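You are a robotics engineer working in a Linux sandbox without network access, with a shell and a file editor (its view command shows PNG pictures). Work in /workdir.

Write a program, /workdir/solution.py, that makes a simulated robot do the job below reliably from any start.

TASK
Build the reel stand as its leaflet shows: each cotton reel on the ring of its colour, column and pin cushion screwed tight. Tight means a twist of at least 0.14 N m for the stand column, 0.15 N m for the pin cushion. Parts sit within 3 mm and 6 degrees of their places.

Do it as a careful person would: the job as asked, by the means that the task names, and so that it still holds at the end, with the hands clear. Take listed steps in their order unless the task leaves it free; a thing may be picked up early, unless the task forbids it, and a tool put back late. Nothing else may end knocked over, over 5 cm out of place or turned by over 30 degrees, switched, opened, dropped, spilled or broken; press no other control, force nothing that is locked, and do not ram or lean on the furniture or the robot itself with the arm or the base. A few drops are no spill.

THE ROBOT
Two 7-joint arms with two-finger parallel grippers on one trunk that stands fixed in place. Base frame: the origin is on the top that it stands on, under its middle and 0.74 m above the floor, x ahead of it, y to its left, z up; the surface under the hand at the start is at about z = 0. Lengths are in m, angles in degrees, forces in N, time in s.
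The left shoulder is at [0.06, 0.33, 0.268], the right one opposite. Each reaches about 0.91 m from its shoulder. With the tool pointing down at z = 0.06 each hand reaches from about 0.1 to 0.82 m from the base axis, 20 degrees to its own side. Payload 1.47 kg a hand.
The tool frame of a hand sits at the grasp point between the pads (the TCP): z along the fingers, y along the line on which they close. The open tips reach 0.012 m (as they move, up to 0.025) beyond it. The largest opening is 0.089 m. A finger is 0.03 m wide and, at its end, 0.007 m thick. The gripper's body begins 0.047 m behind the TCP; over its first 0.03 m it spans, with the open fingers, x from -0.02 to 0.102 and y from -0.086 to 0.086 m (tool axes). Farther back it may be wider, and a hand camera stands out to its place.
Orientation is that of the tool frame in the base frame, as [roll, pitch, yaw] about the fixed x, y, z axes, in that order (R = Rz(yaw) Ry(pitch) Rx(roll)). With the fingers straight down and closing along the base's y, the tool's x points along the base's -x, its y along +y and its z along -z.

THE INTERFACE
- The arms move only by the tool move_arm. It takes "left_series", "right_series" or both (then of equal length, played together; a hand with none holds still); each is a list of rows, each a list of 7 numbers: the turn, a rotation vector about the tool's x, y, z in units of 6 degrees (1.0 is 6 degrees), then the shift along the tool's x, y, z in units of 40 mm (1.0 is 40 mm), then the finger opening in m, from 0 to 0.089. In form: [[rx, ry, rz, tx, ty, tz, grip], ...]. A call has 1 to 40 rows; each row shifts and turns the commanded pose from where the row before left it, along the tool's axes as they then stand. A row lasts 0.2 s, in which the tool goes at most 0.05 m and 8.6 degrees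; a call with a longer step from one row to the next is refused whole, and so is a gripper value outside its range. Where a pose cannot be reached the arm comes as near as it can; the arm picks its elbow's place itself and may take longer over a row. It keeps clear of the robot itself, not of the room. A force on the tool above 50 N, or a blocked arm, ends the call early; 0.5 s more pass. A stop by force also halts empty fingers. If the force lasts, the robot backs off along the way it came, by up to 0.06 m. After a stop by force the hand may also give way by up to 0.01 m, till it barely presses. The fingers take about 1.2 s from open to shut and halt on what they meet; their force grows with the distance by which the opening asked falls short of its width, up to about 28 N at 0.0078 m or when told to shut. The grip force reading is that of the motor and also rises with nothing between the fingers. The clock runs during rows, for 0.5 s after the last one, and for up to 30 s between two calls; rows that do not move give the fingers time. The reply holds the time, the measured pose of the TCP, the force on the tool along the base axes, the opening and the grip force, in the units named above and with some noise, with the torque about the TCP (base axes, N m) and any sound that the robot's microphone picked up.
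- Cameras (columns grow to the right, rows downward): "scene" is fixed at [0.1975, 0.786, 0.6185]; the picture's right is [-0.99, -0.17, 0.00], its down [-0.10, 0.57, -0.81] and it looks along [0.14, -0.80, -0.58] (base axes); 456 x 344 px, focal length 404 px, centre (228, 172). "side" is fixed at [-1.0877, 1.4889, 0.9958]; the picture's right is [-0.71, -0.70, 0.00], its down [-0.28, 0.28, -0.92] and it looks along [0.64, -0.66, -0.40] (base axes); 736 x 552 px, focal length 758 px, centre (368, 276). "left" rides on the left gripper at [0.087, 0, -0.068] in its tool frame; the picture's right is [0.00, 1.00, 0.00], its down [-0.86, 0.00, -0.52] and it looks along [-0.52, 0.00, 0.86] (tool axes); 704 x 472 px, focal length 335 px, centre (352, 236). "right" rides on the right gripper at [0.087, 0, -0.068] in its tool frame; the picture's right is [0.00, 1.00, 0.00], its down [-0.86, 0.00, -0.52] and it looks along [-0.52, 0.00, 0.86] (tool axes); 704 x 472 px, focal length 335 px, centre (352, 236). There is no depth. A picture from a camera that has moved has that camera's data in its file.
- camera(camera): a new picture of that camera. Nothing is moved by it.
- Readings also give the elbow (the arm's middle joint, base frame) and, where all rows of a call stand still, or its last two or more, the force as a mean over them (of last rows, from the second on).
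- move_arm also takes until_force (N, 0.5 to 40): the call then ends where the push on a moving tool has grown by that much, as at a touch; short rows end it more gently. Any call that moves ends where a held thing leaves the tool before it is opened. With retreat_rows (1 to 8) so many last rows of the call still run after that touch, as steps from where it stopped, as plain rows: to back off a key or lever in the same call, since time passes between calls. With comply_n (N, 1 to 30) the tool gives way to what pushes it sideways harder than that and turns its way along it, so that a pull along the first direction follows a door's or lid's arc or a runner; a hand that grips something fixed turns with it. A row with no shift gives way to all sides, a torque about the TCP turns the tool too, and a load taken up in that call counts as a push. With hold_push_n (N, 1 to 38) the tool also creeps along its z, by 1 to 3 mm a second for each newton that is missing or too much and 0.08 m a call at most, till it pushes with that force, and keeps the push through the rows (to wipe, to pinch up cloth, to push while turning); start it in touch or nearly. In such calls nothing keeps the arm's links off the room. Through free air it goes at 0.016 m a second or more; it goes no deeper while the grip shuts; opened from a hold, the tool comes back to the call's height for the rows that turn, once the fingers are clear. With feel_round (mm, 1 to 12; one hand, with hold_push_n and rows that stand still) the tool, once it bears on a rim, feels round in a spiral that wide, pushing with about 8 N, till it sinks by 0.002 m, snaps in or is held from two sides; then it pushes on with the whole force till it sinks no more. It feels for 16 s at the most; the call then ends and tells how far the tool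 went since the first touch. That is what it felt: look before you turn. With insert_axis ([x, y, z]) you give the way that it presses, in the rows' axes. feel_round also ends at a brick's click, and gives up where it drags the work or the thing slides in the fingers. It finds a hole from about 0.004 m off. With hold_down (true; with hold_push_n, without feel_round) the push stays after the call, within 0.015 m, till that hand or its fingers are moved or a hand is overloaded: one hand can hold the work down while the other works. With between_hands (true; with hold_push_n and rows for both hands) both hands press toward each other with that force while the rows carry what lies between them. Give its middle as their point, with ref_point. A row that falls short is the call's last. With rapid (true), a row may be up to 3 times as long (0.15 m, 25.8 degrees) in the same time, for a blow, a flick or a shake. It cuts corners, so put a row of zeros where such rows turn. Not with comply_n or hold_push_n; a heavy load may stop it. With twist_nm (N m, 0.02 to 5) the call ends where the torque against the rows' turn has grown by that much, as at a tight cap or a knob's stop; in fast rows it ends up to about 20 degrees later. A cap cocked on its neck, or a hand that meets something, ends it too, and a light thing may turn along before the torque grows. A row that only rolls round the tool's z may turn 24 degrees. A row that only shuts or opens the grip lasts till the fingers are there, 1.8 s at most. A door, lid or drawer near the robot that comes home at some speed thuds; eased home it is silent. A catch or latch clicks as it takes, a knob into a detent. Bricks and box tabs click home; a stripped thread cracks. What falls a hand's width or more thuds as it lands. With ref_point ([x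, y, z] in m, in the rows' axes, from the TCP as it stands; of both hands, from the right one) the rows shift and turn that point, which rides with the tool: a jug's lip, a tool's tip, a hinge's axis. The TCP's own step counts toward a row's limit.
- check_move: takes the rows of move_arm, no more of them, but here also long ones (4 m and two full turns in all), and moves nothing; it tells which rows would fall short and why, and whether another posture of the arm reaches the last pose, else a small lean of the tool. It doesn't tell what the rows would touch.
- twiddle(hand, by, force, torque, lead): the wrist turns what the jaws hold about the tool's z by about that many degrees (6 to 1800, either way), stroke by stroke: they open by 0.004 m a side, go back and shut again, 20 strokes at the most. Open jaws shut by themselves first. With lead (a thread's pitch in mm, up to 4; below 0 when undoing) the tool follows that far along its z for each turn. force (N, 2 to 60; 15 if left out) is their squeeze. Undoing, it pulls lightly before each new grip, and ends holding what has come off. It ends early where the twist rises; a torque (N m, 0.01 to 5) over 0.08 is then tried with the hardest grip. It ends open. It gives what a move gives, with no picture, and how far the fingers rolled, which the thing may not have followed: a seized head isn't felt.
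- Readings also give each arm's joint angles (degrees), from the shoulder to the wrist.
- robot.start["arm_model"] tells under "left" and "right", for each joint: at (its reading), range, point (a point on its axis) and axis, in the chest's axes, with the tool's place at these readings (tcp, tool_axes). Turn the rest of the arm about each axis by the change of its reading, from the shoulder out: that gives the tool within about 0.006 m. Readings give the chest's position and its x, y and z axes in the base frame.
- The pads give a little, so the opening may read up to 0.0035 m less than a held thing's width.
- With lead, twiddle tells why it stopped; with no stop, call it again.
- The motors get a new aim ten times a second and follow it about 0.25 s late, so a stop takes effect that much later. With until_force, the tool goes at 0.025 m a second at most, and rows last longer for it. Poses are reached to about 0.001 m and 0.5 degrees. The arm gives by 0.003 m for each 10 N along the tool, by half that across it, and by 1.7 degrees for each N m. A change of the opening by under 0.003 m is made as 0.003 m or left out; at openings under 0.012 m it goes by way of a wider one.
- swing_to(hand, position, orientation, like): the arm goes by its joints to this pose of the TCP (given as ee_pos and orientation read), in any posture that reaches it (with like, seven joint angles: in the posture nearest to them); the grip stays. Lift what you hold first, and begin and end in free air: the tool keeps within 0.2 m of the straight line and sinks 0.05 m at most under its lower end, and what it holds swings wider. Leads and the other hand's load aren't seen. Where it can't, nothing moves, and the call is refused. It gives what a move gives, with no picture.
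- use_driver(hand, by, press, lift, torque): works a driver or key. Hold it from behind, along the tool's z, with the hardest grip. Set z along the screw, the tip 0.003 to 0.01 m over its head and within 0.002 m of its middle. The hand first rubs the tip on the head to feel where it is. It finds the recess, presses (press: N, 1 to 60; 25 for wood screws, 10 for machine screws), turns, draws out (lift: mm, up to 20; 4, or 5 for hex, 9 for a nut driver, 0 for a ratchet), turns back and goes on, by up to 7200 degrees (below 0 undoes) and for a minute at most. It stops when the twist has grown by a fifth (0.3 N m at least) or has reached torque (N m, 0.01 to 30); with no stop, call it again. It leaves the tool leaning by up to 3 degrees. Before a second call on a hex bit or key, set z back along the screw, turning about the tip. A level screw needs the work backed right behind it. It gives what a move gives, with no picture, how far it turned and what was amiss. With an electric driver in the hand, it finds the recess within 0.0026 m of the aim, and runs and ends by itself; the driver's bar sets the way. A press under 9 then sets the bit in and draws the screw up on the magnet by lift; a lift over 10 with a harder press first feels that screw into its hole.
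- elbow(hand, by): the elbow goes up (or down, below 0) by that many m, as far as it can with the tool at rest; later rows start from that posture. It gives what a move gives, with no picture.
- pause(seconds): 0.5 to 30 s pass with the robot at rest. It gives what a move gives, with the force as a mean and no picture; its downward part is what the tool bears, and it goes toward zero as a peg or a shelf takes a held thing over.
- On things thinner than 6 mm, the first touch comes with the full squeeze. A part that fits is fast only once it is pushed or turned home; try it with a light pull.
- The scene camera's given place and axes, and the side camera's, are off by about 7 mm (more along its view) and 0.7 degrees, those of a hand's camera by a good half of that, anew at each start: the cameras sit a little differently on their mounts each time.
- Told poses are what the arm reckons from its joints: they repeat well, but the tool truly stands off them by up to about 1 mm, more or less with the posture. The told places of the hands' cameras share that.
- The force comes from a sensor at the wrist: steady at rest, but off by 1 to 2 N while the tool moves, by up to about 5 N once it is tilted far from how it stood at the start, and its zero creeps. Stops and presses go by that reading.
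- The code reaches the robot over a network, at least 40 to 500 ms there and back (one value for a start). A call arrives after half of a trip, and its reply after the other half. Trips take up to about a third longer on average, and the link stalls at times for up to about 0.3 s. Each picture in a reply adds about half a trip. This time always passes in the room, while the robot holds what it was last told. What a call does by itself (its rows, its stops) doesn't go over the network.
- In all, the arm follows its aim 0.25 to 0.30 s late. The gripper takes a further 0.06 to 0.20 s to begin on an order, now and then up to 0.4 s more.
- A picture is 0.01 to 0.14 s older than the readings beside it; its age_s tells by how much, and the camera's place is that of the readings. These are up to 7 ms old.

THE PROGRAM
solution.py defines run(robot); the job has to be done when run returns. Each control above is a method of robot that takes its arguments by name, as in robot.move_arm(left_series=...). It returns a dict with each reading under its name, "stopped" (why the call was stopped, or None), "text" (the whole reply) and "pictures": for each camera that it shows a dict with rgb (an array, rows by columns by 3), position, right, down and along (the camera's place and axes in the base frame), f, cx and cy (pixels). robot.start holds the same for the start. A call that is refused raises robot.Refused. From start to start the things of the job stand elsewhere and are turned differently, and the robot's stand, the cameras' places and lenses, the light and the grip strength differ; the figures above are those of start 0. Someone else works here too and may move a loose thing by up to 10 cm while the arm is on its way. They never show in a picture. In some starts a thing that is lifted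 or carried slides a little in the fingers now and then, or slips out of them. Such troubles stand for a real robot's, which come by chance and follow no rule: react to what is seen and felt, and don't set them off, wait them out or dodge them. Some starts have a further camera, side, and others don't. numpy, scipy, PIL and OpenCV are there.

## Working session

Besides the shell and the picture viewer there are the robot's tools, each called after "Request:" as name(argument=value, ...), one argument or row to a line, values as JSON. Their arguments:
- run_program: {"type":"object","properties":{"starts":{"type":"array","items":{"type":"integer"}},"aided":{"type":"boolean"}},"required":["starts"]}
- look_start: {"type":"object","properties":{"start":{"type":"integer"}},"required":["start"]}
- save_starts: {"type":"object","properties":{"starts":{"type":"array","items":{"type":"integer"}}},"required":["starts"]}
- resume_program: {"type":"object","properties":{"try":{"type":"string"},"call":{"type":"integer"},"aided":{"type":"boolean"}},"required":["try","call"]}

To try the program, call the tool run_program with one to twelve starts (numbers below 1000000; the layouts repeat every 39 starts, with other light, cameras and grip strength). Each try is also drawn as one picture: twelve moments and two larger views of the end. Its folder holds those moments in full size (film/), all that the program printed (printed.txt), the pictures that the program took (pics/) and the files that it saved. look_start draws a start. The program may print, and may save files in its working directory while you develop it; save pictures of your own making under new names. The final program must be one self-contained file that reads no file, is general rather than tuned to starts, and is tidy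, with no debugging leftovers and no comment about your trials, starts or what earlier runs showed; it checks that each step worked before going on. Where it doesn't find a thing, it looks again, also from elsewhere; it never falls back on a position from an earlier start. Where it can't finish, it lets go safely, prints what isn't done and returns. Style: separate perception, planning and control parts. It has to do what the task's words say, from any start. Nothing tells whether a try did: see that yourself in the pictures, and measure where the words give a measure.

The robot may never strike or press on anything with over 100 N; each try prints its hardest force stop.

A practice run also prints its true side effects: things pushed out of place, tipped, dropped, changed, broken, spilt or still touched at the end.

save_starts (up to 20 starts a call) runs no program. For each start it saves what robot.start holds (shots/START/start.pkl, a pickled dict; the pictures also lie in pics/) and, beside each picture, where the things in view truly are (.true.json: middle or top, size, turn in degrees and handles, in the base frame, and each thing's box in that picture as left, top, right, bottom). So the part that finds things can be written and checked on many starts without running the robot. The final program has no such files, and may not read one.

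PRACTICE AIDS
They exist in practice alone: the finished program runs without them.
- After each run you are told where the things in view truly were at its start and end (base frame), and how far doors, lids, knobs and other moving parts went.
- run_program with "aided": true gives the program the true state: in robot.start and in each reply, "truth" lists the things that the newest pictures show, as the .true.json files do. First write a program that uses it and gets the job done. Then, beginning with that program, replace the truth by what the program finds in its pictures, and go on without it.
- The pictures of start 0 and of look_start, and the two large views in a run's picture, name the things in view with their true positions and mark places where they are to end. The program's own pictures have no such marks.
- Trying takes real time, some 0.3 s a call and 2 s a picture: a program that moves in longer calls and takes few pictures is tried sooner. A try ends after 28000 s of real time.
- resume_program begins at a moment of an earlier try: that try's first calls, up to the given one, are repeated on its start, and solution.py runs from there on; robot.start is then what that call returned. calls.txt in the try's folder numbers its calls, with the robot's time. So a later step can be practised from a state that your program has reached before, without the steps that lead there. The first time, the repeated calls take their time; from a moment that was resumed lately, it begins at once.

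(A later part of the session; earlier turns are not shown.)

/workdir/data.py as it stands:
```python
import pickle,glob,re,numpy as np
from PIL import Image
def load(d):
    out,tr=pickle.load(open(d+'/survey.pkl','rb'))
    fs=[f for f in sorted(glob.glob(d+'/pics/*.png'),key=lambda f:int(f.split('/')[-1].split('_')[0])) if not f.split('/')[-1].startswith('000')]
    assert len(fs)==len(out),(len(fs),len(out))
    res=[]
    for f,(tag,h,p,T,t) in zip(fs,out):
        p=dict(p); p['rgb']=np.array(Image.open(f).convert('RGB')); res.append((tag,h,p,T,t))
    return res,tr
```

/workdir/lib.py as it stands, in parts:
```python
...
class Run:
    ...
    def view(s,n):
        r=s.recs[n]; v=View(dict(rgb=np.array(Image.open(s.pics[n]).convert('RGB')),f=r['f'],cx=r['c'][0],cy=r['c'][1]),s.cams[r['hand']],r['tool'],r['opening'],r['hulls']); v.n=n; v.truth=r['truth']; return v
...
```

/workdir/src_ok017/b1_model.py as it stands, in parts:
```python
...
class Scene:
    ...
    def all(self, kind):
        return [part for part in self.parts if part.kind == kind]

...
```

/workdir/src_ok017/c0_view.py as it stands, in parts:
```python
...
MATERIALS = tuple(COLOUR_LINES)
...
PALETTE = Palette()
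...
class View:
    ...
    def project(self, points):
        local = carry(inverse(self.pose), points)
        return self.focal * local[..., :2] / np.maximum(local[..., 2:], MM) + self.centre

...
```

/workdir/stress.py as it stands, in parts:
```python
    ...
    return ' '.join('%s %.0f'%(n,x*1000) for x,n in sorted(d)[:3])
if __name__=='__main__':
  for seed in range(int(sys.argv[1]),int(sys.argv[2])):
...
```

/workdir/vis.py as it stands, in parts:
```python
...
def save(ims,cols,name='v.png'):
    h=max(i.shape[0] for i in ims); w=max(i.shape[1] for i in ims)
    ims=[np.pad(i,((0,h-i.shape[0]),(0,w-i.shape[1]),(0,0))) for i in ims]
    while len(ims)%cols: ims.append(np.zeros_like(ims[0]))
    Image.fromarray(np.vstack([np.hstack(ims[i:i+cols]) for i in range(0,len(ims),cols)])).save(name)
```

Request:
run_program(
  starts=[17,19,24,28,30,31,36,37],
  aided=true,
)

```text
start 17: the program ran to its end; ended at 1259 s after 566 calls; force stops 0; side effects: none; picture: runs/018_start17/film.png
truly, at the start (base frame, m): round stand foot middle [0.214, -0.009, 0.03], turned 2.0 degrees; reel pin middle [0.408, 0.25, 0.049], turned -88.0 degrees; cotton reel middle [0.246, -0.39, 0.014], turned 6.0 degrees; reel pin middle [0.409, 0.21, 0.049], turned -88.0 degrees; cotton reel middle [0.359, -0.342, 0.031], turned 47.0 degrees; reel pin middle [0.41, 0.17, 0.049], turned -88.0 degrees; cotton reel middle [0.164, -0.285, 0.014], turned 97.0 degrees; reel pin middle [0.411, 0.13, 0.049], turned -88.0 degrees; cotton reel middle [0.352, -0.196, 0.031], turned -179.0 degrees; reel pin middle [0.412, 0.09, 0.049], turned -88.0 degrees; cotton reel middle [0.207, -0.138, 0.031], turned 151.0 degrees; steel thimble middle [0.347, -0.138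, 0.02], turned 91.0 degrees; button dish middle [0.298, 0.19, 0.019], turned -155.0 degrees; stand column middle [0.269, 0.304, 0.022], turned 13.0 degrees; pin cushion middle [0.466, -0.03, 0.038], turned -72.0 degrees; reel stand leaflet middle [0.616, -0.014, 0.133], turned -88.0 degrees
truly, at the end (base frame, m): round stand foot middle [0.253, -0.01, 0.03], turned 2.0 degrees; reel pin middle [0.3, -0.036, 0.053], turned -133.0 degrees; cotton reel middle [0.207, -0.038, 0.057], turned -51.0 degrees; reel pin middle [0.299, 0.019, 0.053], turned -28.0 degrees; cotton reel middle [0.206, 0.015, 0.057], turned -86.0 degrees; reel pin middle [0.251, 0.044, 0.053], turned -73.0 degrees; cotton reel middle [0.251, 0.044, 0.057], turned 178.0 degrees; reel pin middle [0.206, 0.015, 0.053], turned -167.0 degrees; cotton reel middle [0.299, 0.019, 0.057], turned 76.0 degrees; reel pin middle [0.207, -0.038, 0.053], turned -159.0 degrees; cotton reel middle [0.3, -0.036, 0.057], turned 62.0 degrees; steel thimble middle [0.255, -0.064, 0.046], turned -179.0 degrees; button dish middle [0.253, -0.01, 0.137], turned -156.0 degrees; stand column middle [0.253, -0.01, 0.09], turned 26.0 degrees; pin cushion middle [0.253, -0.01, 0.161], turned -98.0 degrees
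The reel stand is built.
robot time 1259 calls 566 pics 121 cpu 79

start 19: the program ran to its end; ended at 2552 s after 1211 calls; force stops 0; side effects: none; picture: runs/018_start19/film.png
truly, at the start (base frame, m): round stand foot middle [0.2, -0.179, 0.03], turned -10.0 degrees; reel pin middle [0.371, 0.139, 0.049], turned -86.0 degrees; cotton reel middle [0.379, -0.181, 0.031], turned -124.0 degrees; reel pin middle [0.374, 0.099, 0.049], turned -86.0 degrees; cotton reel middle [0.163, -0.318, 0.014], turned -82.0 degrees; reel pin middle [0.377, 0.059, 0.049], turned -86.0 degrees; cotton reel middle [0.338, -0.256, 0.031], turned 174.0 degrees; reel pin middle [0.38, 0.019, 0.049], turned -86.0 degrees; cotton reel middle [0.317, -0.438, 0.031], turned -72.0 degrees; reel pin middle [0.384, -0.021, 0.049], turned -86.0 degrees; cotton reel middle [0.156, -0.422, 0.014], turned 83.0 degrees; steel thimble middle [0.268, -0.458, 0.02], turned -136.0 degrees; button dish middle [0.21, 0.173, 0.017], turned 115.0 degrees; stand column middle [0.53, 0.073, 0.016], turned -26.0 degrees; pin cushion middle [0.393, -0.464, 0.038], turned -179.0 degrees; reel stand leaflet middle [0.599, -0.182, 0.133], turned -91.0 degrees
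truly, at the end (base frame, m): round stand foot middle [0.227, -0.183, 0.03], turned -12.0 degrees; reel pin middle [0.268, -0.22, 0.053], turned -82.0 degrees; cotton reel middle [0.396, -0.16, 0.031], turned -27.0 degrees; reel pin middle [0.279, -0.167, 0.053], turned -85.0 degrees; cotton reel middle [0.188, -0.147, 0.057], turned -30.0 degrees; reel pin middle [0.239, -0.13, 0.053], turned -83.0 degrees; cotton reel middle [0.239, -0.13, 0.057], turned -171.0 degrees; reel pin middle [0.188, -0.147, 0.053], turned -144.0 degrees; cotton reel middle [0.279, -0.166, 0.057], turned -50.0 degrees; reel pin middle [0.176, -0.199, 0.053], turned 78.0 degrees; cotton reel middle [0.268, -0.219, 0.057], turned -142.0 degrees; steel thimble middle [0.269, -0.458, 0.02], turned -136.0 degrees; button dish middle [0.21, 0.173, 0.017], turned 115.0 degrees; stand column middle [0.227, -0.183, 0.09], turned 45.0 degrees; pin cushion middle [0.394, -0.464, 0.038], turned -179.0 degrees
Setback with the column: a swing ended early (stopped (right hand): the held thing left the tool; the commanded pose is now the measured one).
Setback with the red reel: it does not stay upright.
Setback with the blue reel: the fingers did not close on it as they should.
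Setback with the red reel: it does not stay upright.
Setback with the red reel: it does not stay upright.
Setback with the red reel: it does not stay upright.
Setback with the red reel: it does not stay upright.
Setback with the red reel: it does not stay upright.
Not done: the red reel, the thimble, the dish, the cushion.
robot time 2552 calls 1211 pics 231 cpu 285

start 24: the program ran to its end; ended at 1328 s after 579 calls; force stops 0; side effects: none; picture: runs/018_start24/film.png
truly, at the start (base frame, m): round stand foot middle [0.3, 0.002, 0.03], turned -84.0 degrees; reel pin middle [0.344, 0.293, 0.049], turned -84.0 degrees; cotton reel middle [0.189, -0.021, 0.031], turned -95.0 degrees; reel pin middle [0.348, 0.253, 0.049], turned -84.0 degrees; cotton reel middle [0.479, -0.378, 0.022], turned -45.0 degrees; reel pin middle [0.353, 0.214, 0.049], turned -84.0 degrees; cotton reel middle [0.466, -0.274, 0.031], turned -88.0 degrees; reel pin middle [0.357, 0.174, 0.049], turned -84.0 degrees; cotton reel middle [0.338, -0.374, 0.022], turned -5.0 degrees; reel pin middle [0.361, 0.134, 0.049], turned -84.0 degrees; cotton reel middle [0.19, -0.071, 0.031], turned -154.0 degrees; steel thimble middle [0.425, -0.373, 0.011], turned -43.0 degrees; button dish middle [0.212, 0.168, 0.019], turned -9.0 degrees; stand column middle [0.175, 0.026, 0.024], turned -52.0 degrees; pin cushion middle [0.115, -0.237, 0.028], turned 69.0 degrees; reel stand leaflet middle [0.6, 0.031, 0.133], turned -93.0 degrees
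truly, at the end (base frame, m): round stand foot middle [0.3, 0.002, 0.03], turned -84.0 degrees; reel pin middle [0.278, -0.047, 0.053], turned 151.0 degrees; cotton reel middle [0.268, 0.046, 0.057], turned 114.0 degrees; reel pin middle [0.332, -0.042, 0.053], turned -83.0 degrees; cotton reel middle [0.322, 0.052, 0.057], turned 152.0 degrees; reel pin middle [0.354, 0.008, 0.053], turned -40.0 degrees; cotton reel middle [0.353, 0.007, 0.057], turned 136.0 degrees; reel pin middle [0.322, 0.051, 0.053], turned -68.0 degrees; cotton reel middle [0.338, -0.374, 0.022], turned -5.0 degrees; reel pin middle [0.268, 0.045, 0.053], turned -51.0 degrees; cotton reel middle [0.278, -0.048, 0.057], turned 40.0 degrees; steel thimble middle [0.425, -0.373, 0.011], turned -43.0 degrees; button dish middle [0.212, 0.168, 0.019], turned -9.0 degrees; stand column middle [0.3, 0.002, 0.09], turned 83.0 degrees; pin cushion middle [0.115, -0.237, 0.028], turned 69.0 degrees
Setback with the blue reel: there is no free way for the arm.
Setback with the purple reel: there is no free way for the arm.
Setback with the blue reel: there is no free way for the arm.
Setback with the blue reel: the foot, the board, the pin block or the leaflet was not found.
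Setback with the blue reel: it was not found.
Setback with the blue reel: it was not found.
Setback with the blue reel: the foot, the board, the pin block or the leaflet was not found.
Not done: the blue reel, the thimble, the dish, the cushion.
robot time 1328 calls 579 pics 142 cpu 151

start 28: the program ran to its end; ended at 1550 s after 630 calls; force stops 0; side effects: none; picture: runs/018_start28/film.png
truly, at the start (base frame, m): round stand foot middle [0.187, -0.133, 0.029], turned 147.0 degrees; reel pin middle [0.396, 0.176, 0.049], turned -87.0 degrees; cotton reel middle [0.213, -0.384, 0.031], turned 99.0 degrees; reel pin middle [0.398, 0.136, 0.049], turned -87.0 degrees; cotton reel middle [0.276, -0.479, 0.022], turned -155.0 degrees; reel pin middle [0.4, 0.096, 0.049], turned -87.0 degrees; cotton reel middle [0.316, -0.348, 0.031], turned -111.0 degrees; reel pin middle [0.402, 0.056, 0.049], turned -87.0 degrees; cotton reel middle [0.481, -0.324, 0.031], turned 95.0 degrees; reel pin middle [0.403, 0.016, 0.049], turned -87.0 degrees; cotton reel middle [0.445, -0.149, 0.031], turned -177.0 degrees; steel thimble middle [0.396, -0.34, 0.02], turned 67.0 degrees; button dish middle [0.258, 0.236, 0.015], turned 10.0 degrees; stand column middle [0.215, 0.147, 0.025], turned 39.0 degrees; pin cushion middle [0.444, -0.476, 0.029], turned -136.0 degrees; pin block middle [0.4, 0.096, 0.021], turned -87.0 degrees
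truly, at the end (base frame, m): round stand foot middle [0.231, -0.129, 0.03], turned 145.0 degrees; reel pin middle [0.208, -0.08, 0.053], turned 100.0 degrees; cotton reel middle [0.214, -0.384, 0.031], turned 99.0 degrees; reel pin middle [0.177, -0.125, 0.053], turned 71.0 degrees; cotton reel middle [0.276, -0.479, 0.022], turned -155.0 degrees; reel pin middle [0.217, -0.227, 0.013], turned -78.0 degrees; cotton reel middle [0.317, -0.348, 0.031], turned -111.0 degrees; reel pin middle [0.254, -0.178, 0.053], turned 100.0 degrees; cotton reel middle [0.482, -0.324, 0.031], turned 95.0 degrees; reel pin middle [0.285, -0.134, 0.053], turned -80.0 degrees; cotton reel middle [0.445, -0.149, 0.031], turned -177.0 degrees; steel thimble middle [0.397, -0.34, 0.02], turned 67.0 degrees; button dish middle [0.258, 0.236, 0.015], turned 10.0 degrees; stand column middle [0.231, -0.129, 0.09], turned 80.0 degrees; pin cushion middle [0.444, -0.476, 0.029], turned -136.0 degrees
Setback with the foot: the foot is not to be seen.
Setback with the foot: the foot is not to be seen.
Setback with the foot: the foot is not to be seen.
Setback with the pin for the yellow ring: the foot is not to be seen.
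Setback with the pin for the green ring: the foot is not to be seen.
Setback with the pin for the purple ring: a swing ended early (stopped (left hand): the held thing left the tool; the commanded pose is now the measured one).
Setback with the pin for the yellow ring: the foot is not to be seen.
Setback with the pin for the green ring: the fingers met something on their way down.
Setback with the pin for the purple ring: the foot is not to be seen.
Setback with the pin for the green ring: the fingers met something on their way down.
Setback with the pin for the purple ring: it does not go onto its mate.
Setback with the pin for the green ring: the fingers did not close on it as they should.
Setback with the pin for the purple ring: the foot is not to be seen.
Setback with the pin for the green ring: the fingers did not close on it as they should.
Setback with the pin for the purple ring: the foot is not to be seen.
Setback with the pin for the green ring: the fingers met something on their way down.
Setback with the pin for the purple ring: the foot is not to be seen.
Not done: the pin for the green ring, the pin for the purple ring, the red reel, the yellow reel, the green reel, the blue reel, the purple reel, the thimble, the dish, the cushion.
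robot time 1550 calls 630 pics 121 cpu 184

start 30: the program ran to its end; ended at 1312 s after 555 calls; force stops 0; side effects: none; picture: runs/018_start30/film.png
truly, at the start (base frame, m): round stand foot middle [0.29, -0.064, 0.03], turned -91.0 degrees; reel pin middle [0.371, 0.22, 0.049], turned -91.0 degrees; cotton reel middle [0.18, -0.322, 0.031], turned 139.0 degrees; reel pin middle [0.37, 0.18, 0.049], turned -91.0 degrees; cotton reel middle [0.3, -0.258, 0.031], turned -162.0 degrees; reel pin middle [0.369, 0.14, 0.049], turned -91.0 degrees; cotton reel middle [0.213, -0.229, 0.031], turned 25.0 degrees; reel pin middle [0.368, 0.1, 0.049], turned -91.0 degrees; cotton reel middle [0.297, -0.178, 0.031], turned 139.0 degrees; reel pin middle [0.368, 0.06, 0.049], turned -91.0 degrees; cotton reel middle [0.246, -0.303, 0.031], turned -154.0 degrees; steel thimble middle [0.155, -0.246, 0.02], turned 144.0 degrees; button dish middle [0.278, 0.081, 0.019], turned -115.0 degrees; stand column middle [0.17, 0.073, 0.024], turned -59.0 degrees; pin cushion middle [0.318, -0.371, 0.038], turned -121.0 degrees; reel stand leaflet middle [0.557, -0.093, 0.133], turned -89.0 degrees
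truly, at the end (base frame, m): round stand foot middle [0.289, -0.064, 0.03], turned -93.0 degrees; reel pin middle [0.259, -0.109, 0.053], turned -140.0 degrees; cotton reel middle [0.265, -0.015, 0.057], turned 10.0 degrees; reel pin middle [0.314, -0.112, 0.053], turned -78.0 degrees; cotton reel middle [0.32, -0.018, 0.057], turned -165.0 degrees; reel pin middle [0.343, -0.067, 0.053], turned -124.0 degrees; cotton reel middle [0.344, -0.066, 0.057], turned 127.0 degrees; reel pin middle [0.319, -0.019, 0.053], turned 43.0 degrees; cotton reel middle [0.313, -0.112, 0.057], turned 168.0 degrees; reel pin middle [0.265, -0.015, 0.053], turned -64.0 degrees; cotton reel middle [0.259, -0.109, 0.057], turned 149.0 degrees; steel thimble middle [0.235, -0.06, 0.046], turned 103.0 degrees; button dish middle [0.29, -0.064, 0.137], turned -123.0 degrees; stand column middle [0.289, -0.064, 0.09], turned 149.0 degrees; pin cushion middle [0.289, -0.064, 0.161], turned -174.0 degrees
The reel stand is built.
robot time 1312 calls 555 pics 117 cpu 131

start 31: the program ran to its end; ended at 1581 s after 641 calls; force stops 0; side effects: none; picture: runs/018_start31/film.png
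truly, at the start (base frame, m): round stand foot middle [0.198, 0.07, 0.03], turned -73.0 degrees; reel pin middle [0.395, 0.377, 0.049], turned -90.0 degrees; cotton reel middle [0.296, -0.276, 0.022], turned 176.0 degrees; reel pin middle [0.395, 0.337, 0.049], turned -90.0 degrees; cotton reel middle [0.335, -0.018, 0.031], turned 35.0 degrees; reel pin middle [0.395, 0.297, 0.049], turned -90.0 degrees; cotton reel middle [0.383, 0.061, 0.031], turned 99.0 degrees; reel pin middle [0.394, 0.257, 0.049], turned -90.0 degrees; cotton reel middle [0.397, -0.276, 0.022], turned 99.0 degrees; reel pin middle [0.394, 0.217, 0.049], turned -90.0 degrees; cotton reel middle [0.315, -0.14, 0.031], turned -118.0 degrees; steel thimble middle [0.3, -0.19, 0.02], turned -88.0 degrees; button dish middle [0.241, 0.402, 0.019], turned 180.0 degrees; stand column middle [0.317, 0.425, 0.022], turned -35.0 degrees; pin cushion middle [0.244, -0.154, 0.038], turned 155.0 degrees; reel stand leaflet middle [0.594, 0.109, 0.133], turned -87.0 degrees
truly, at the end (base frame, m): round stand foot middle [0.228, 0.069, 0.03], turned -74.0 degrees; reel pin middle [0.215, 0.017, 0.053], turned -92.0 degrees; cotton reel middle [0.189, 0.108, 0.057], turned 24.0 degrees; reel pin middle [0.267, 0.032, 0.053], turned -50.0 degrees; cotton reel middle [0.242, 0.123, 0.057], turned -102.0 degrees; reel pin middle [0.28, 0.083, 0.053], turned -50.0 degrees; cotton reel middle [0.28, 0.084, 0.057], turned 98.0 degrees; reel pin middle [0.242, 0.122, 0.053], turned -62.0 degrees; cotton reel middle [0.268, 0.032, 0.057], turned 96.0 degrees; reel pin middle [0.189, 0.107, 0.053], turned -47.0 degrees; cotton reel middle [0.215, 0.016, 0.057], turned 76.0 degrees; steel thimble middle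 [0.175, 0.054, 0.046], turned -75.0 degrees; button dish middle [0.227, 0.069, 0.137], turned 172.0 degrees; stand column middle [0.228, 0.069, 0.09], turned -110.0 degrees; pin cushion middle [0.228, 0.069, 0.161], turned 142.0 degrees
Setback with the pin for the red ring: it is not where it was.
Setback with the dish: there is no free way for the arm.
The reel stand is built.
robot time 1581 calls 641 pics 141 cpu 208

start 36: the program ran to its end; ended at 1272 s after 588 calls; force stops 0; side effects: none; picture: runs/018_start36/film.png
truly, at the start (base frame, m): round stand foot middle [0.342, 0.015, 0.03], turned -92.0 degrees; reel pin middle [0.427, 0.297, 0.049], turned -92.0 degrees; cotton reel middle [0.385, -0.379, 0.022], turned -128.0 degrees; reel pin middle [0.426, 0.257, 0.049], turned -92.0 degrees; cotton reel middle [0.452, -0.041, 0.031], turned 16.0 degrees; reel pin middle [0.424, 0.217, 0.049], turned -92.0 degrees; cotton reel middle [0.304, -0.374, 0.022], turned 147.0 degrees; reel pin middle [0.423, 0.177, 0.049], turned -92.0 degrees; cotton reel middle [0.47, -0.175, 0.031], turned 149.0 degrees; reel pin middle [0.422, 0.137, 0.049], turned -92.0 degrees; cotton reel middle [0.459, 0.077, 0.031], turned 44.0 degrees; steel thimble middle [0.492, -0.11, 0.01], turned 95.0 degrees; button dish middle [0.2, 0.256, 0.017], turned 100.0 degrees; stand column middle [0.353, 0.229, 0.025], turned -165.0 degrees; pin cushion middle [0.207, -0.046, 0.038], turned 121.0 degrees; pin block middle [0.424, 0.217, 0.021], turned -92.0 degrees
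truly, at the end (base frame, m): round stand foot middle [0.343, 0.015, 0.03], turned -92.0 degrees; reel pin middle [0.314, -0.031, 0.053], turned -135.0 degrees; cotton reel middle [0.317, 0.062, 0.057], turned 84.0 degrees; reel pin middle [0.368, -0.033, 0.053], turned -93.0 degrees; cotton reel middle [0.371, 0.061, 0.057], turned -120.0 degrees; reel pin middle [0.397, 0.013, 0.053], turned -3.0 degrees; cotton reel middle [0.396, 0.013, 0.057], turned 129.0 degrees; reel pin middle [0.371, 0.06, 0.053], turned -152.0 degrees; cotton reel middle [0.368, -0.033, 0.057], turned 44.0 degrees; reel pin middle [0.317, 0.063, 0.053], turned 93.0 degrees; cotton reel middle [0.314, -0.031, 0.057], turned -108.0 degrees; steel thimble middle [0.492, -0.11, 0.01], turned 95.0 degrees; button dish middle [0.2, 0.256, 0.017], turned 100.0 degrees; stand column middle [0.343, 0.015, 0.09], turned 141.0 degrees; pin cushion middle [0.207, -0.046, 0.038], turned 121.0 degrees
Setback with the pin for the red ring: it does not go onto its mate.
Setback with the pin for the red ring: it is not home.
Setback with the pin for the red ring: there is no place to set it down.
Setback with the pin for the red ring: there is no way to take it.
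Setback with the pin for the red ring: the foot is not to be seen.
Setback with the thimble: the fingers met something on their way down.
Setback with the thimble: the fingers met something on their way down.
Setback with the thimble: the fingers met something on their way down.
Setback with the thimble: the fingers met something on their way down.
Setback with the thimble: the fingers met something on their way down.
Setback with the thimble: the fingers met something on their way down.
Not done: the thimble, the dish, the cushion.
robot time 1272 calls 588 pics 120 cpu 120

start 37: the program ran to its end; ended at 2265 s after 1022 calls; force stops 0; side effects: none; picture: runs/018_start37/film.png
truly, at the start (base frame, m): round stand foot middle [0.251, -0.013, 0.03], turned 48.0 degrees; reel pin middle [0.387, 0.287, 0.049], turned -88.0 degrees; cotton reel middle [0.493, -0.374, 0.022], turned 25.0 degrees; reel pin middle [0.389, 0.247, 0.049], turned -88.0 degrees; cotton reel middle [0.421, -0.213, 0.031], turned -57.0 degrees; reel pin middle [0.39, 0.207, 0.049], turned -88.0 degrees; cotton reel middle [0.317, -0.152, 0.031], turned -171.0 degrees; reel pin middle [0.392, 0.167, 0.049], turned -88.0 degrees; cotton reel middle [0.216, -0.374, 0.022], turned -93.0 degrees; reel pin middle [0.393, 0.127, 0.049], turned -88.0 degrees; cotton reel middle [0.321, -0.365, 0.022], turned 23.0 degrees; steel thimble middle [0.132, -0.163, 0.009], turned 104.0 degrees; button dish middle [0.238, 0.149, 0.019], turned 90.0 degrees; stand column middle [0.277, 0.306, 0.023], turned -47.0 degrees; pin cushion middle [0.042, -0.211, 0.023], turned 97.0 degrees; pin block middle [0.39, 0.207, 0.021], turned -88.0 degrees
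truly, at the end (base frame, m): round stand foot middle [0.253, -0.014, 0.03], turned 42.0 degrees; reel pin middle [0.305, -0.003, 0.053], turned 169.0 degrees; cotton reel middle [0.493, -0.374, 0.022], turned 25.0 degrees; reel pin middle [0.416, -0.1, 0.013], turned 0.0 degrees; cotton reel middle [0.362, -0.193, 0.031], turned -52.0 degrees; reel pin middle [0.217, 0.026, 0.053], turned -38.0 degrees; cotton reel middle [0.317, -0.152, 0.031], turned -171.0 degrees; reel pin middle [0.2, -0.026, 0.053], turned -102.0 degrees; cotton reel middle [0.216, -0.374, 0.022], turned -93.0 degrees; reel pin middle [0.236, -0.066, 0.053], turned -87.0 degrees; cotton reel middle [0.321, -0.365, 0.022], turned 23.0 degrees; steel thimble middle [0.132, -0.163, 0.009], turned 104.0 degrees; button dish middle [0.238, 0.149, 0.019], turned 90.0 degrees; stand column middle [0.253, -0.014, 0.09], turned 144.0 degrees; pin cushion middle [0.042, -0.211, 0.023], turned 97.0 degrees
Setback with the column: the fingers met something on their way down.
Setback with the column: a swing ended early (stopped (left hand): the held thing left the tool; the commanded pose is now the measured one).
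Setback with the column: it was not found.
Setback with the pin for the blue ring: it does not go onto its mate.
Setback with the pin for the purple ring: it does not go onto its mate.
Setback with the pin for the blue ring: it does not stay upright.
Setback with the pin for the blue ring: it does not stay upright.
Setback with the pin for the blue ring: it does not stay upright.
Setback with the pin for the blue ring: it does not stay upright.
Setback with the pin for the blue ring: it does not stay upright.
Not done: the pin for the blue ring, the red reel, the yellow reel, the green reel, the blue reel, the purple reel, the thimble, the dish, the cushion.
robot time 2264 calls 1022 pics 196 cpu 233
```

```bash
cd /workdir; grep -n "PLAN red reel" runs/018_start19/log.txt | head -8 | cut -c1-150; grep -B8 -A3 "did not close" runs/018_start19/log.txt | cut -c1-200; echo; sed -n '/PLAN blue reel/,$p' runs/018_start24/log.txt | grep -v "onmate\|is_home" | head -48 | cut -c1-230
```

```text
125:  786 c343 p78 PLAN red reel (379.8,-180.4,30.6) t0 az0 -> (0, 'right', 'cost 0.6 lean 0 open 0.044') dt 4
131:  826 c364 p82 PLAN red reel (394.3,-161.9,31.0) t0 az0 -> (0, 'right', 'cost 0.5 lean 0 open 0.044') dt 3
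137:  863 c385 p86 PLAN red reel (394.8,-160.1,30.8) t0 az0 -> (0, 'right', 'cost 0.5 lean 0 open 0.044') dt 4
143:  901 c406 p90 PLAN red reel (395.0,-160.2,30.7) t0 az0 -> (0, 'right', 'cost 0.5 lean 0 open 0.044') dt 4
149:  939 c427 p94 PLAN red reel (394.8,-160.7,30.8) t0 az0 -> (0, 'right', 'cost 0.5 lean 0 open 0.044') dt 4
215: 1296 c598 p127 PLAN red reel (393.8,-161.1,31.0) t0 az0 -> (0, 'left', 'cost 0.8 lean 0 open 0.044') dt 5
221: 1350 c623 p131 PLAN red reel (395.7,-159.6,30.9) t0 az0 -> (0, 'left', 'cost 0.8 lean 0 open 0.044') dt 5
227: 1404 c648 p135 PLAN red reel (395.6,-159.2,30.7) t0 az0 -> (0, 'left', 'cost 0.8 lean 0 open 0.044') dt 5
 1135 c520 p111 press_home True z over seat (-0.6,0.0,-1.0)
 1142 c525 p112 foot [111] (227.2,-183.1,29.0) yaw 77.5 sup 0.80 n 234 err(0.2,-0.1,-1.0) tilt 0/0 
 1142 c525 p112 onmate green reel [111] off (0.2,-0.1,0.1) m 0.57 err(0.0,-0.3,0.1) tilt 0/0
 1142 c525 p112 is_home green reel True
 1156 c533 p114 find blue reel [112, 113] (317.6,-438.3,31.1) m 0.64 err(-0.4,-0.3,0.1) tilt 1/0
 1156 c533 p114 PLAN blue reel (317.6,-438.3,31.1) t0 az0 -> (None, 'right', 'cost 1.2 lean 0 open 0.044') dt 1
 1160 c536 p115 confirmed blue reel err(-0.3,-0.4,0.0) tilt 0/0 m 0.57
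 1168 c539 p115 shut right (317.5,-438.2,59.4) op 0.0000
 1170 c540 p115 RECOVER Setback('the fingers did not close on it as they should') ['mount', 'take', 'close_on']
 1186 c548 p117 find purple reel [115, 116] (155.8,-421.6,13.9) m 0.71 err(-0.2,0.4,-0.1) tilt 91/90
 1186 c548 p117 find thimble [115, 116] (270.1,-456.2,17.9) m 0.36 err(1.1,1.8,-2.1) tilt 102/0
 1186 c548 p117 PLAN purple reel (155.8,-421.6,13.9) t91 az-6 -> (0, 'right', 'cost 7.9 lean 46 open 0.044') dt 10
```

```bash
cd /workdir && grep -n "RECOVER Setback" runs/018_start24/log.txt | head -3; n=$(grep -n "RECOVER Setback" runs/018_start24/log.txt | head -1 | cut -d: -f1); sed -n "$((n-5)),\$p" runs/018_start24/log.txt | grep -v "onmate\|is_home" | head -44 | cut -c1-260
```

```text
149:  844 c352 p78 RECOVER Setback('there is no free way for the arm') ['mount', 'locate', 'sweep', 'park', 'travel']
151:  856 c353 p78 RECOVER Setback('there is no free way for the arm') ['mount', 'locate', 'sweep', 'park', 'travel']
154:  883 c360 p80 RECOVER Setback('there is no free way for the arm') ['mount', 'locate', 'sweep', 'park', 'travel']
  833 c345 p76 foot [75] (299.8,2.4,29.0) yaw 6.1 sup 0.74 n 224 err(-0.2,0.4,-1.0) tilt 0/0 
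  844 c352 p78 find blue reel [76, 77] (-212.5,101.6,21.0) m 0.11 err(-402.5,172.6,-10.0) tilt 73/0
  844 c352 p78 SWEEP
  844 c352 p78 RECOVER Setback('there is no free way for the arm') ['mount', 'locate', 'sweep', 'park', 'travel']
  856 c353 p78 SWEEP
  856 c353 p78 RECOVER Setback('there is no free way for the arm') ['mount', 'locate', 'sweep', 'park', 'travel']
  883 c360 p80 find blue reel [78, 79] (-142.2,22.1,23.5) m 0.13 err(-332.2,93.1,-7.5) tilt 61/0
  883 c360 p80 SWEEP
  883 c360 p80 RECOVER Setback('there is no free way for the arm') ['mount', 'locate', 'sweep', 'park', 'travel']
  917 c368 p82 find purple reel [80, 81] (190.0,-70.6,30.5) m 0.66 err(0.0,0.4,-0.5) tilt 1/0
  917 c368 p82 PLAN purple reel (190.0,-70.6,30.5) t0 az0 -> (None, 'right', 'cost 1.0 lean 0 open 0.044') dt 0
  920 c371 p83 confirmed purple reel err(0.1,0.3,-0.6) tilt 0/0 m 0.58
  929 c374 p83 shut right (190.3,-71.0,58.0) op 0.0288
  937 c378 p84 inhand purple reel 83 shift (-0.0,-0.1,-0.3) ang 0.5 m 0.64 err(0.1,0.6,0.1) tilt 1/0 | before err(-0.0,0.5,-0.2) tilt 0/0
  937 c378 p84 foot [83] (299.7,2.4,29.0) yaw 6.2 sup 0.78 n 128 err(-0.3,0.4,-1.0) tilt 0/0 
  942 c381 p85 inhand purple reel 84 shift (-1.4,0.0,1.4) ang 0.1 m 0.70 err(0.9,1.9,-1.7) tilt 0/1 | before err(0.5,0.5,-0.3) tilt 0/1
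  942 c381 p85 foot [84] (299.7,2.3,29.0) yaw 6.3 sup 0.80 n 124 err(-0.3,0.3,-1.0) tilt 0/0 
  955 c384 p85   reply right ['until_force'] (277.7,-47.7,83.9) op 0.0288 F [-0.7  0.2  1.2] stopped in row 4 (right hand): TOUCH
  955 c384 p85 press_home True z over seat (0.2,1.0,-1.8)
  962 c389 p86 foot [85] (299.7,2.5,29.0) yaw 6.2 sup 0.69 n 200 err(-0.3,0.5,-1.0) tilt 0/0 
  975 c395 p88 find blue reel [86, 87] (-100.0,171.7,24.2) m 0.06 err(-368.0,125.7,-32.8) tilt 53/0
  975 c395 p88 SWEEP
 1038 c434 p100 find_foot (295.5,2.3,8.1) 7 m 0.49
 1038 c434 p100 find_board (298.5,2.9,0.0) 6 m 0.85
 1038 c434 p100 find_block (352.1,213.8,9.0) 6 m 0.82
 1038 c434 p100 find_leaflet (505.1,36.5,0.0) -2 m 0.79
 1038 c434 p100 RECOVER Setback('the foot, the board, the pin block or the leaflet was not found') ['mount', 'locate', 'read_fixtures']
 1056 c441 p102 find blue reel [100, 101] (-233.1,102.2,22.3) m 0.14 err(-501.1,56.2,-34.7) tilt 4/0
 1056 c441 p102 SWEEP
 1129 c482 p114 find_foot (304.3,1.9,9.1) 6 m 0.52
 1129 c482 p114 find_board (299.1,3.9,0.0) 6 m 0.88
 1129 c482 p114 find_block (349.3,211.7,9.0) 6 m 0.77
 1129 c482 p114 find_leaflet (502.6,35.2,0.0) -2 m 0.79
 1129 c482 p114 find blue reel 102..113 (-79.7,169.7,21.9) m 0.19 tilt 69
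 1129 c482 p114 RECOVER Setback('it was not found') ['mount', 'locate']
 1151 c489 p116 find blue reel [114, 115] (-184.7,75.3,14.8) m 0.11 err(-452.7,29.3,-42.2) tilt 97/0
 1151 c489 p116 SWEEP
 1226 c529 p128 find_foot (303.9,4.2,8.0) 6 m 0.52
 1226 c529 p128 find_board (298.5,1.3,0.0) 6 m 0.87
 1226 c529 p128 find_block (347.9,215.5,9.0) 6 m 0.78
 1226 c529 p128 find_leaflet (503.0,36.1,0.0) -3 m 0.77
 1226 c529 p128 find blue reel 116..127 (-75.6,-149.6,19.2) m 0.16 tilt 78
 1226 c529 p128 RECOVER Setback('it was not found') ['mount', 'locate']
 1248 c536 p130 find blue reel [128, 129] (-244.9,89.2,16.7) m 0.14 err(-512.9,43.2,-40.3) tilt 86/0
```

```bash
cd /workdir && export OMP_NUM_THREADS=1 OPENBLAS_NUM_THREADS=1 && sed -n 1,34p runs/018_start24/log.txt | cut -c1-170; cat > t_crop.py <<'E'
from lib import *
def crops(R,ns,point,r=45,size=240,cols=6,classes=False):
    tiles=[]
    PAL=dict(wood=(230,190,120),red=(255,0,0),yellow=(255,255,0),green=(0,200,0),blue=(0,60,255),purple=(180,0,220),dark=(90,40,10),grey=(200,200,200),hole=(0,0,0),table=(60,110,90),felt=(110,120,150))
    for n in ns:
        v=R.view(n); uv=v.project(np.array(point))
        if not((uv>0)&(uv<v.size)).all(): continue
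        k=size/(2*r); M=np.array([[k,0,k*(r-uv[0])],[0,k,k*(r-uv[1])]])
        im=cv2.warpAffine(v.rgb,M,(size,size),flags=cv2.INTER_CUBIC); cv2.putText(im,str(n),(3,16),0,0.55,(255,255,255),2); tiles.append(im)
        if classes:
            c=(PALETTE.chances[v.cells]@np.array([PAL[m] for m in MATERIALS])).astype(np.uint8)
            tiles.append(cv2.warpAffine(c,M,(size,size),flags=cv2.INTER_NEAREST))
    while len(tiles)%cols: tiles.append(np.zeros((size,size,3),np.uint8))
    Image.fromarray(np.vstack([np.hstack(tiles[i:i+cols]) for i in range(0,len(tiles),cols)])).save('v.png')
if __name__=='__main__':
    crops(Run(sys.argv[1]),eval(sys.argv[2]),eval(sys.argv[3]),*map(eval,sys.argv[4:]))
E
python3 t_crop.py 018_start24 "list(range(12))+list(range(88,94))" "[0.338,-0.374,0.022]" 45 200 8 True
```

```text
    0 c0 p0 SWEEP
   65 c38 p12 find_foot (297.7,1.2,4.7) 6 m 0.92
   65 c38 p12 find_board (298.8,4.1,0.0) 6 m 0.75
   65 c38 p12 find_block (350.5,215.0,9.0) 6 m 0.76
   65 c38 p12 find_leaflet (497.7,36.5,0.0) -3 m 0.74
  112 c65 p20 calib ('(0.9,1.0,1.5)', '0.36 deg') ('(-2.0,-1.8,-5.5)', '0.57 deg') err(-0.4,0.3,-1.0) tilt 0/0
  112 c65 p20 find_foot (299.9,1.2,7.7) 6 m 0.94
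  112 c65 p20 find_board (299.3,2.9,0.0) 6 m 0.82
  112 c65 p20 find_block (348.9,213.4,9.0) 6 m 0.81
  112 c65 p20 find_leaflet (501.8,34.5,0.0) -3 m 0.78
  112 c65 p20 find dish 0..11 (211.3,167.5,18.8) m 0.91 tilt 1
  112 c65 p20 find column 0..11 (175.4,26.5,24.4) m 0.63 tilt 91
  112 c65 p20 find cushion 0..11 (115.9,-237.8,28.8) m 0.70 tilt 166
  112 c65 p20 find red reel 0..11 (189.1,-20.9,30.9) m 0.69 tilt 0
  112 c65 p20 find yellow reel 0..11 (479.8,-378.1,22.0) m 0.67 tilt 1
  112 c65 p20 find green reel 0..11 (466.5,-274.1,30.9) m 0.64 tilt 1
  112 c65 p20 find blue reel 0..11 (-79.8,182.1,26.6) m 0.18 tilt 35
  112 c65 p20 find purple reel 0..11 (189.4,-71.2,30.8) m 0.66 tilt 0
  112 c65 p20 find thimble 0..11 (425.4,-373.1,11.1) m 0.54 tilt 1
  142 c72 p22 find blue reel [20, 21] (-152.8,302.3,21.2) m 0.13 err(-341.8,323.3,-9.8) tilt 71/0
  142 c72 p22 SWEEP
  158 c78 p24 find column [22, 23] (175.4,27.0,24.0) m 0.63 err(0.4,1.0,0.0) tilt 91/91
  158 c78 p24 PLAN column (175.4,27.0,24.0) t91 az-142 -> (90, 'right', 'cost 6.5 lean 91 open 0.043') dt 5
  167 c81 p25 confirmed column err(0.4,1.0,0.0) tilt 91/91 m 0.54
  176 c84 p25 shut right (174.1,29.7,38.7) op 0.0283
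  184 c89 p26 inhand column 25 shift (-0.1,0.3,1.4) ang 0.9 m 0.61 err(-0.3,0.4,-1.7) tilt 90/90 | before err(-0.0,0.3,-0.3) tilt 90/90
  190 c91 p26   reply right ['until_force'] (317.2,-162.9,39.4) op 0.0283 F [0.1 0.  0.3] stopped in row 14 (right hand): TOUCH
  206 c100 p28 find column [26, 27] (320.8,-162.2,24.4) m 0.69 err(-0.2,-0.2,-0.6) tilt 90/91
  206 c100 p28 PLAN column (320.8,-162.2,24.4) t90 az91 -> (0, 'left', 'cost 2.9 lean 45 open 0.043') dt 1
  220 c105 p29 confirmed column err(-0.3,-0.2,-0.5) tilt 90/91 m 0.65
  229 c108 p29 shut left (320.6,-149.4,38.9) op 0.0288
  237 c113 p30 inhand column 29 shift (0.1,-0.0,0.4) ang 0.5 m 0.41 err(-0.5,-0.0,0.1) tilt 1/1 | before err(-0.7,0.0,0.5) tilt 0/1
  243 c115 p30   reply left ['until_force'] (303.3,-159.3,76.6) op 0.0288 F [-0.3 -0.1  0.7] stopped in row 11 (left hand): TOUCH
  261 c126 p32 find column [30, 31] (317.2,-161.7,63.3) m 0.67 err(0.2,0.3,-0.7) tilt 0/0
```

View /workdir/v.png

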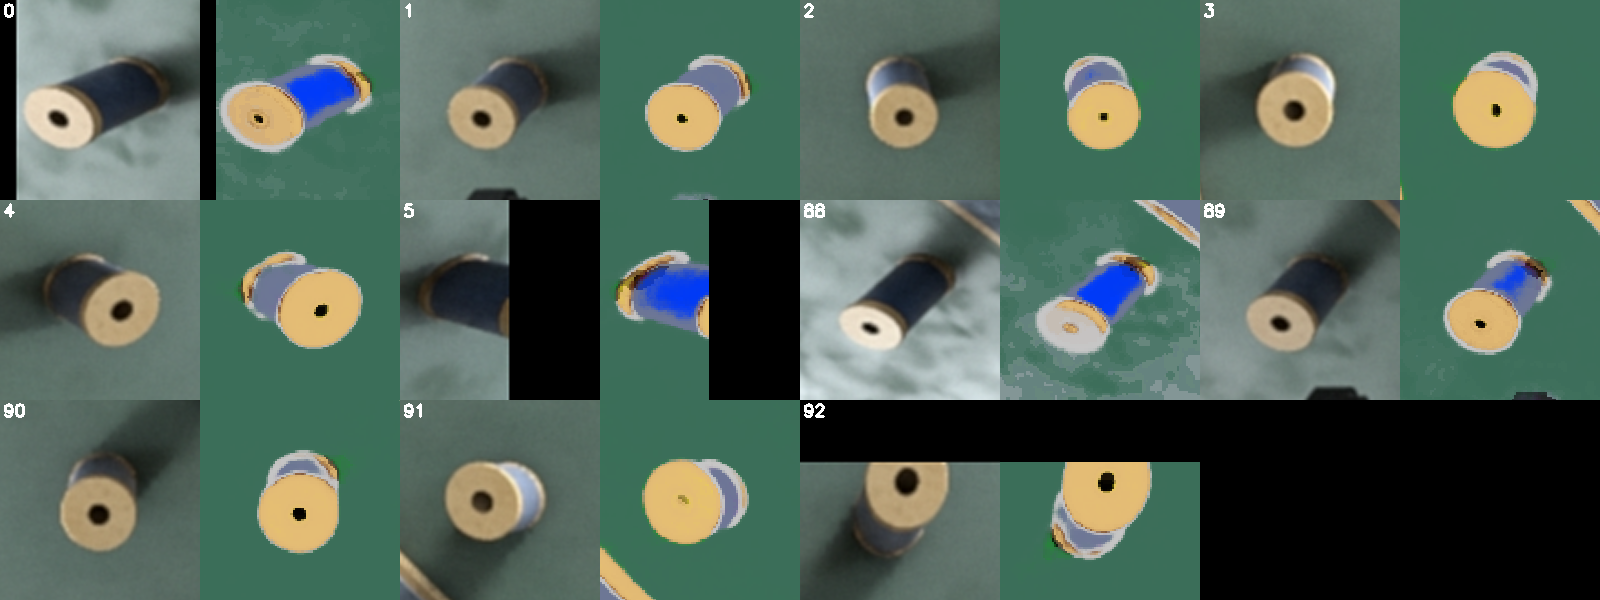

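```bash
cd /workdir && export OMP_NUM_THREADS=1 OPENBLAS_NUM_THREADS=1 && sed -n '2,11p;20,75p' runs/018_start28/log.txt | grep -v "onmate\|is_home" | cut -c1-200
```

```text
   56 c38 p12 find_foot (184.8,-135.0,11.2) -124 m 0.87
   56 c38 p12 find_board (333.3,-114.0,0.0) 2 m 0.79
   56 c38 p12 find_block (396.8,95.9,9.0) 2 m 0.79
   56 c38 p12 find_leaflet (521.6,-115.1,0.0) -2 m 0.77
  102 c64 p20 calib ('(-3.1,1.7,3.3)', '0.54 deg') ('(-0.6,1.3,-1.5)', '0.59 deg') err(-0.9,-0.5,2.5) tilt 6/6
  102 c64 p20 find_foot (185.9,-132.4,10.6) -124 m 0.90
  102 c64 p20 find_board (335.8,-112.3,0.0) 3 m 0.82
  102 c64 p20 find_block (396.2,96.9,9.0) 3 m 0.82
  102 c64 p20 find_leaflet (522.0,-114.6,0.0) -1 m 0.79
  102 c64 p20 find dish 0..11 (257.5,235.7,17.7) m 0.89 tilt 7
  102 c64 p20 DRAG (46.0,6.0,0.0)
  129 c70 p21 foot [20] (186.0,-132.5,31.5) yaw -123.1 sup 1.00 n 190 err(-1.0,0.5,2.5) tilt 6/6 
  138 c73 p21 shut left (182.3,-132.7,65.3) op 0.0072
  148 c77 p21 RECOVER None []
  160 c87 p24 find_foot (228.3,-127.7,10.7) -124 m 0.91
  160 c87 p24 RECOVER Setback('the foot is not to be seen') ['lay_foot_flat', 'look_at_foot', 'read_foot']
  162 c88 p24 DRAG (22.0,0.0,0.0)
  166 c91 p25 find_foot (228.5,-125.4,6.0) -123 m 0.79
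  166 c91 p25 RECOVER Setback('the foot is not to be seen') ['lay_foot_flat', 'drag_foot', 'read_foot']
  178 c101 p28 find_foot (224.7,-129.6,10.3) -125 m 0.91
  178 c101 p28 RECOVER Setback('the foot is not to be seen') ['lay_foot_flat', 'look_at_foot', 'read_foot']
  180 c102 p28 DRAG (22.0,0.0,0.0)
  192 c107 p29 find_foot (225.0,-130.8,10.4) -124 m 0.79
  192 c107 p29 RECOVER Setback('the foot is not to be seen') ['lay_foot_flat', 'drag_foot', 'read_foot']
  208 c117 p32 find_foot (230.2,-131.3,8.7) -126 m 0.91
  208 c117 p32 RECOVER Setback('the foot is not to be seen') ['lay_foot_flat', 'look_at_foot', 'read_foot']
  217 c124 p34 find column [32, 33] (215.3,146.2,27.4) m 0.67 err(-0.7,-0.8,2.4) tilt 91/91
  217 c124 p34 PLAN column (215.3,146.2,27.4) t91 az-51 -> (0, 'right', 'cost 2.3 lean 45 open 0.043') dt 1
  223 c127 p35 confirmed column err(-0.7,-0.8,2.3) tilt 91/91 m 0.65
  231 c130 p35 shut right (229.0,128.7,38.5) op 0.0293
  239 c135 p36 inhand column 35 shift (-1.2,0.0,-1.0) ang 0.3 m 0.42 err(-3.2,0.0,2.2) tilt 0/1 | before err(-3.3,0.1,0.7) tilt 0/1
  244 c137 p36   reply right ['until_force'] (252.5,111.1,86.5) op 0.0293 F [-0.5  0.7  1.2] stopped in row 9 (right hand): TOUCH
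  256 c147 p38 find column [36, 37] (265.3,108.5,66.9) m 0.66 err(-0.7,-0.5,2.9) tilt 0/0
  256 c147 p38 PLAN column (265.3,108.5,66.9) t0 az129 -> (None, 'right', 'cost 0.4 lean 0 open 0.043') dt 0
  260 c150 p39 confirmed column err(-0.8,-0.5,2.8) tilt 0/0 m 0.63
  268 c153 p39 shut right (265.0,108.6,101.3) op 0.0293
  273 c157 p40 inhand column 39 shift (-0.7,-0.1,0.9) ang 0.9 m 0.40 err(-0.1,-1.2,2.2) tilt 1/1 | before err(-0.4,-0.6,3.1) tilt 1/1
  273 c157 p40 find_foot (229.7,-128.2,10.7) -124 m 0.74
  273 c157 p40 foot [39] (227.5,-131.5,29.0) yaw -124.6 sup 0.61 n 158 err(-0.5,-1.5,-1.0) tilt 0/0 
  278 c159 p40   reply right ['until_force'] (227.6,-130.4,132.4) op 0.0293 F [0.1 1.  0.3] stopped in row 12 (right hand): TOUCH
  284 c160 p40   reply right ['hold_push_n', 'feel_round', 'insert_axis'] (228.3,-131.8,131.5) op 0.0293 F [ 2.  -1.4  0.1] the right tool went since the first touch: [0.0004, -0.0015, -0.0004] | stop
  284 c160 p40 press_home True z over seat (-0.0,1.6,6.6)
  314 c161 p40   reply right ['hand', 'by', 'force', 'torque', 'lead'] (228.1,-131.5,130.0) op 0.0427 F [-0.2  0.8 -0.3] fingers rolled: 540.0 | strokes: 4
  355 c162 p40   reply right ['hand', 'by', 'force', 'torque', 'lead'] (228.0,-131.5,127.7) op 0.0439 F [-0.1  0.5 -0.3] fingers rolled: 540.0 | strokes: 5
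  392 c163 p40   reply right ['hand', 'by', 'force', 'torque', 'lead'] (228.2,-131.5,126.4) op 0.0439 F [ 0.2  0.9 -0.5] fingers rolled: 358.0 | strokes: 5 | stopped: the twist at the wrist rose to th
  405 c164 p40   reply right ['hand', 'by', 'force', 'torque', 'lead'] (228.5,-131.7,126.2) op 0.0439 F [ 0.   1.1 -0.4] fingers rolled: 1.0 | strokes: 2 | stopped: the twist at the wrist rose to the 
  409 c168 p41 foot [40] (227.1,-132.0,29.0) yaw -125.1 sup 0.70 n 158 err(-1.9,-1.0,-1.0) tilt 0/0 
  409 c168 p41 PLAN pin for the red ring (402.9,15.8,49.0) t0 az-99 -> (None, 'right', 'cost 0.3 lean 0 open 0.022') dt 0
  413 c171 p42 confirmed pin for the red ring err(-1.3,0.6,0.0) tilt 0/0 m 0.54
  422 c174 p42 shut right (402.4,16.9,89.4) op 0.0079
  426 c178 p43 inhand pin for the red ring 42 shift (-0.1,-0.2,-1.5) ang 0.3 m 0.69 err(-0.7,0.3,1.2) tilt 0/0 | before err(-0.9,0.1,-0.4) tilt 0/0
  426 c178 p43 foot [42] (226.5,-132.1,29.0) yaw -125.0 sup 0.71 n 218 err(-2.5,-1.1,-1.0) tilt 0/0 
  433 c181 p44 inhand pin for the red ring 43 shift (0.2,-0.1,-0.3) ang 0.3 m 0.69 err(-0.8,0.3,2.3) tilt 1/0 | before err(-0.9,0.4,2.0) tilt 0/0
  433 c181 p44 foot [43] (226.2,-131.6,29.0) yaw -125.2 sup 0.47 n 145 err(-2.8,-0.6,-1.0) tilt 0/0 
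  440 c183 p44   reply right ['until_force'] (280.6,-135.9,93.2) op 0.0079 F [0.4 1.  0.2] stopped in row 20 (right hand): TOUCH
  440 c183 p44 press_home True z over seat (-1.1,0.6,1.7)
  449 c189 p45 foot [44] (226.5,-132.1,29.0) yaw -125.1 sup 0.71 n 247 err(-2.5,-1.1,-1.0) tilt 0/0 
  449 c189 p45 PLAN pin for the yellow ring (401.2,56.6,49.0) t0 az-89 -> (None, 'left', 'cost 0.7 lean 0 open 0.022') dt 0
  457 c193 p46 confirmed pin for the yellow ring err(-0.6,-1.3,0.1) tilt 0/0 m 0.49
  465 c196 p46 shut left (402.0,54.9,89.9) op 0.0079
  470 c200 p47 inhand pin for the yellow ring 46 shift (-0.9,-0.2,1.5) ang 1.1 m 0.56 err(-0.6,-2.7,-1.4) tilt 1/0 | before err(-0.2,-1.9,0.2) tilt 0/0
  470 c200 p47 foot [46] (228.0,-131.6,29.0) yaw -125.1 sup 0.61 n 293 err(-1.0,-0.6,-1.0) tilt 0/0 
```

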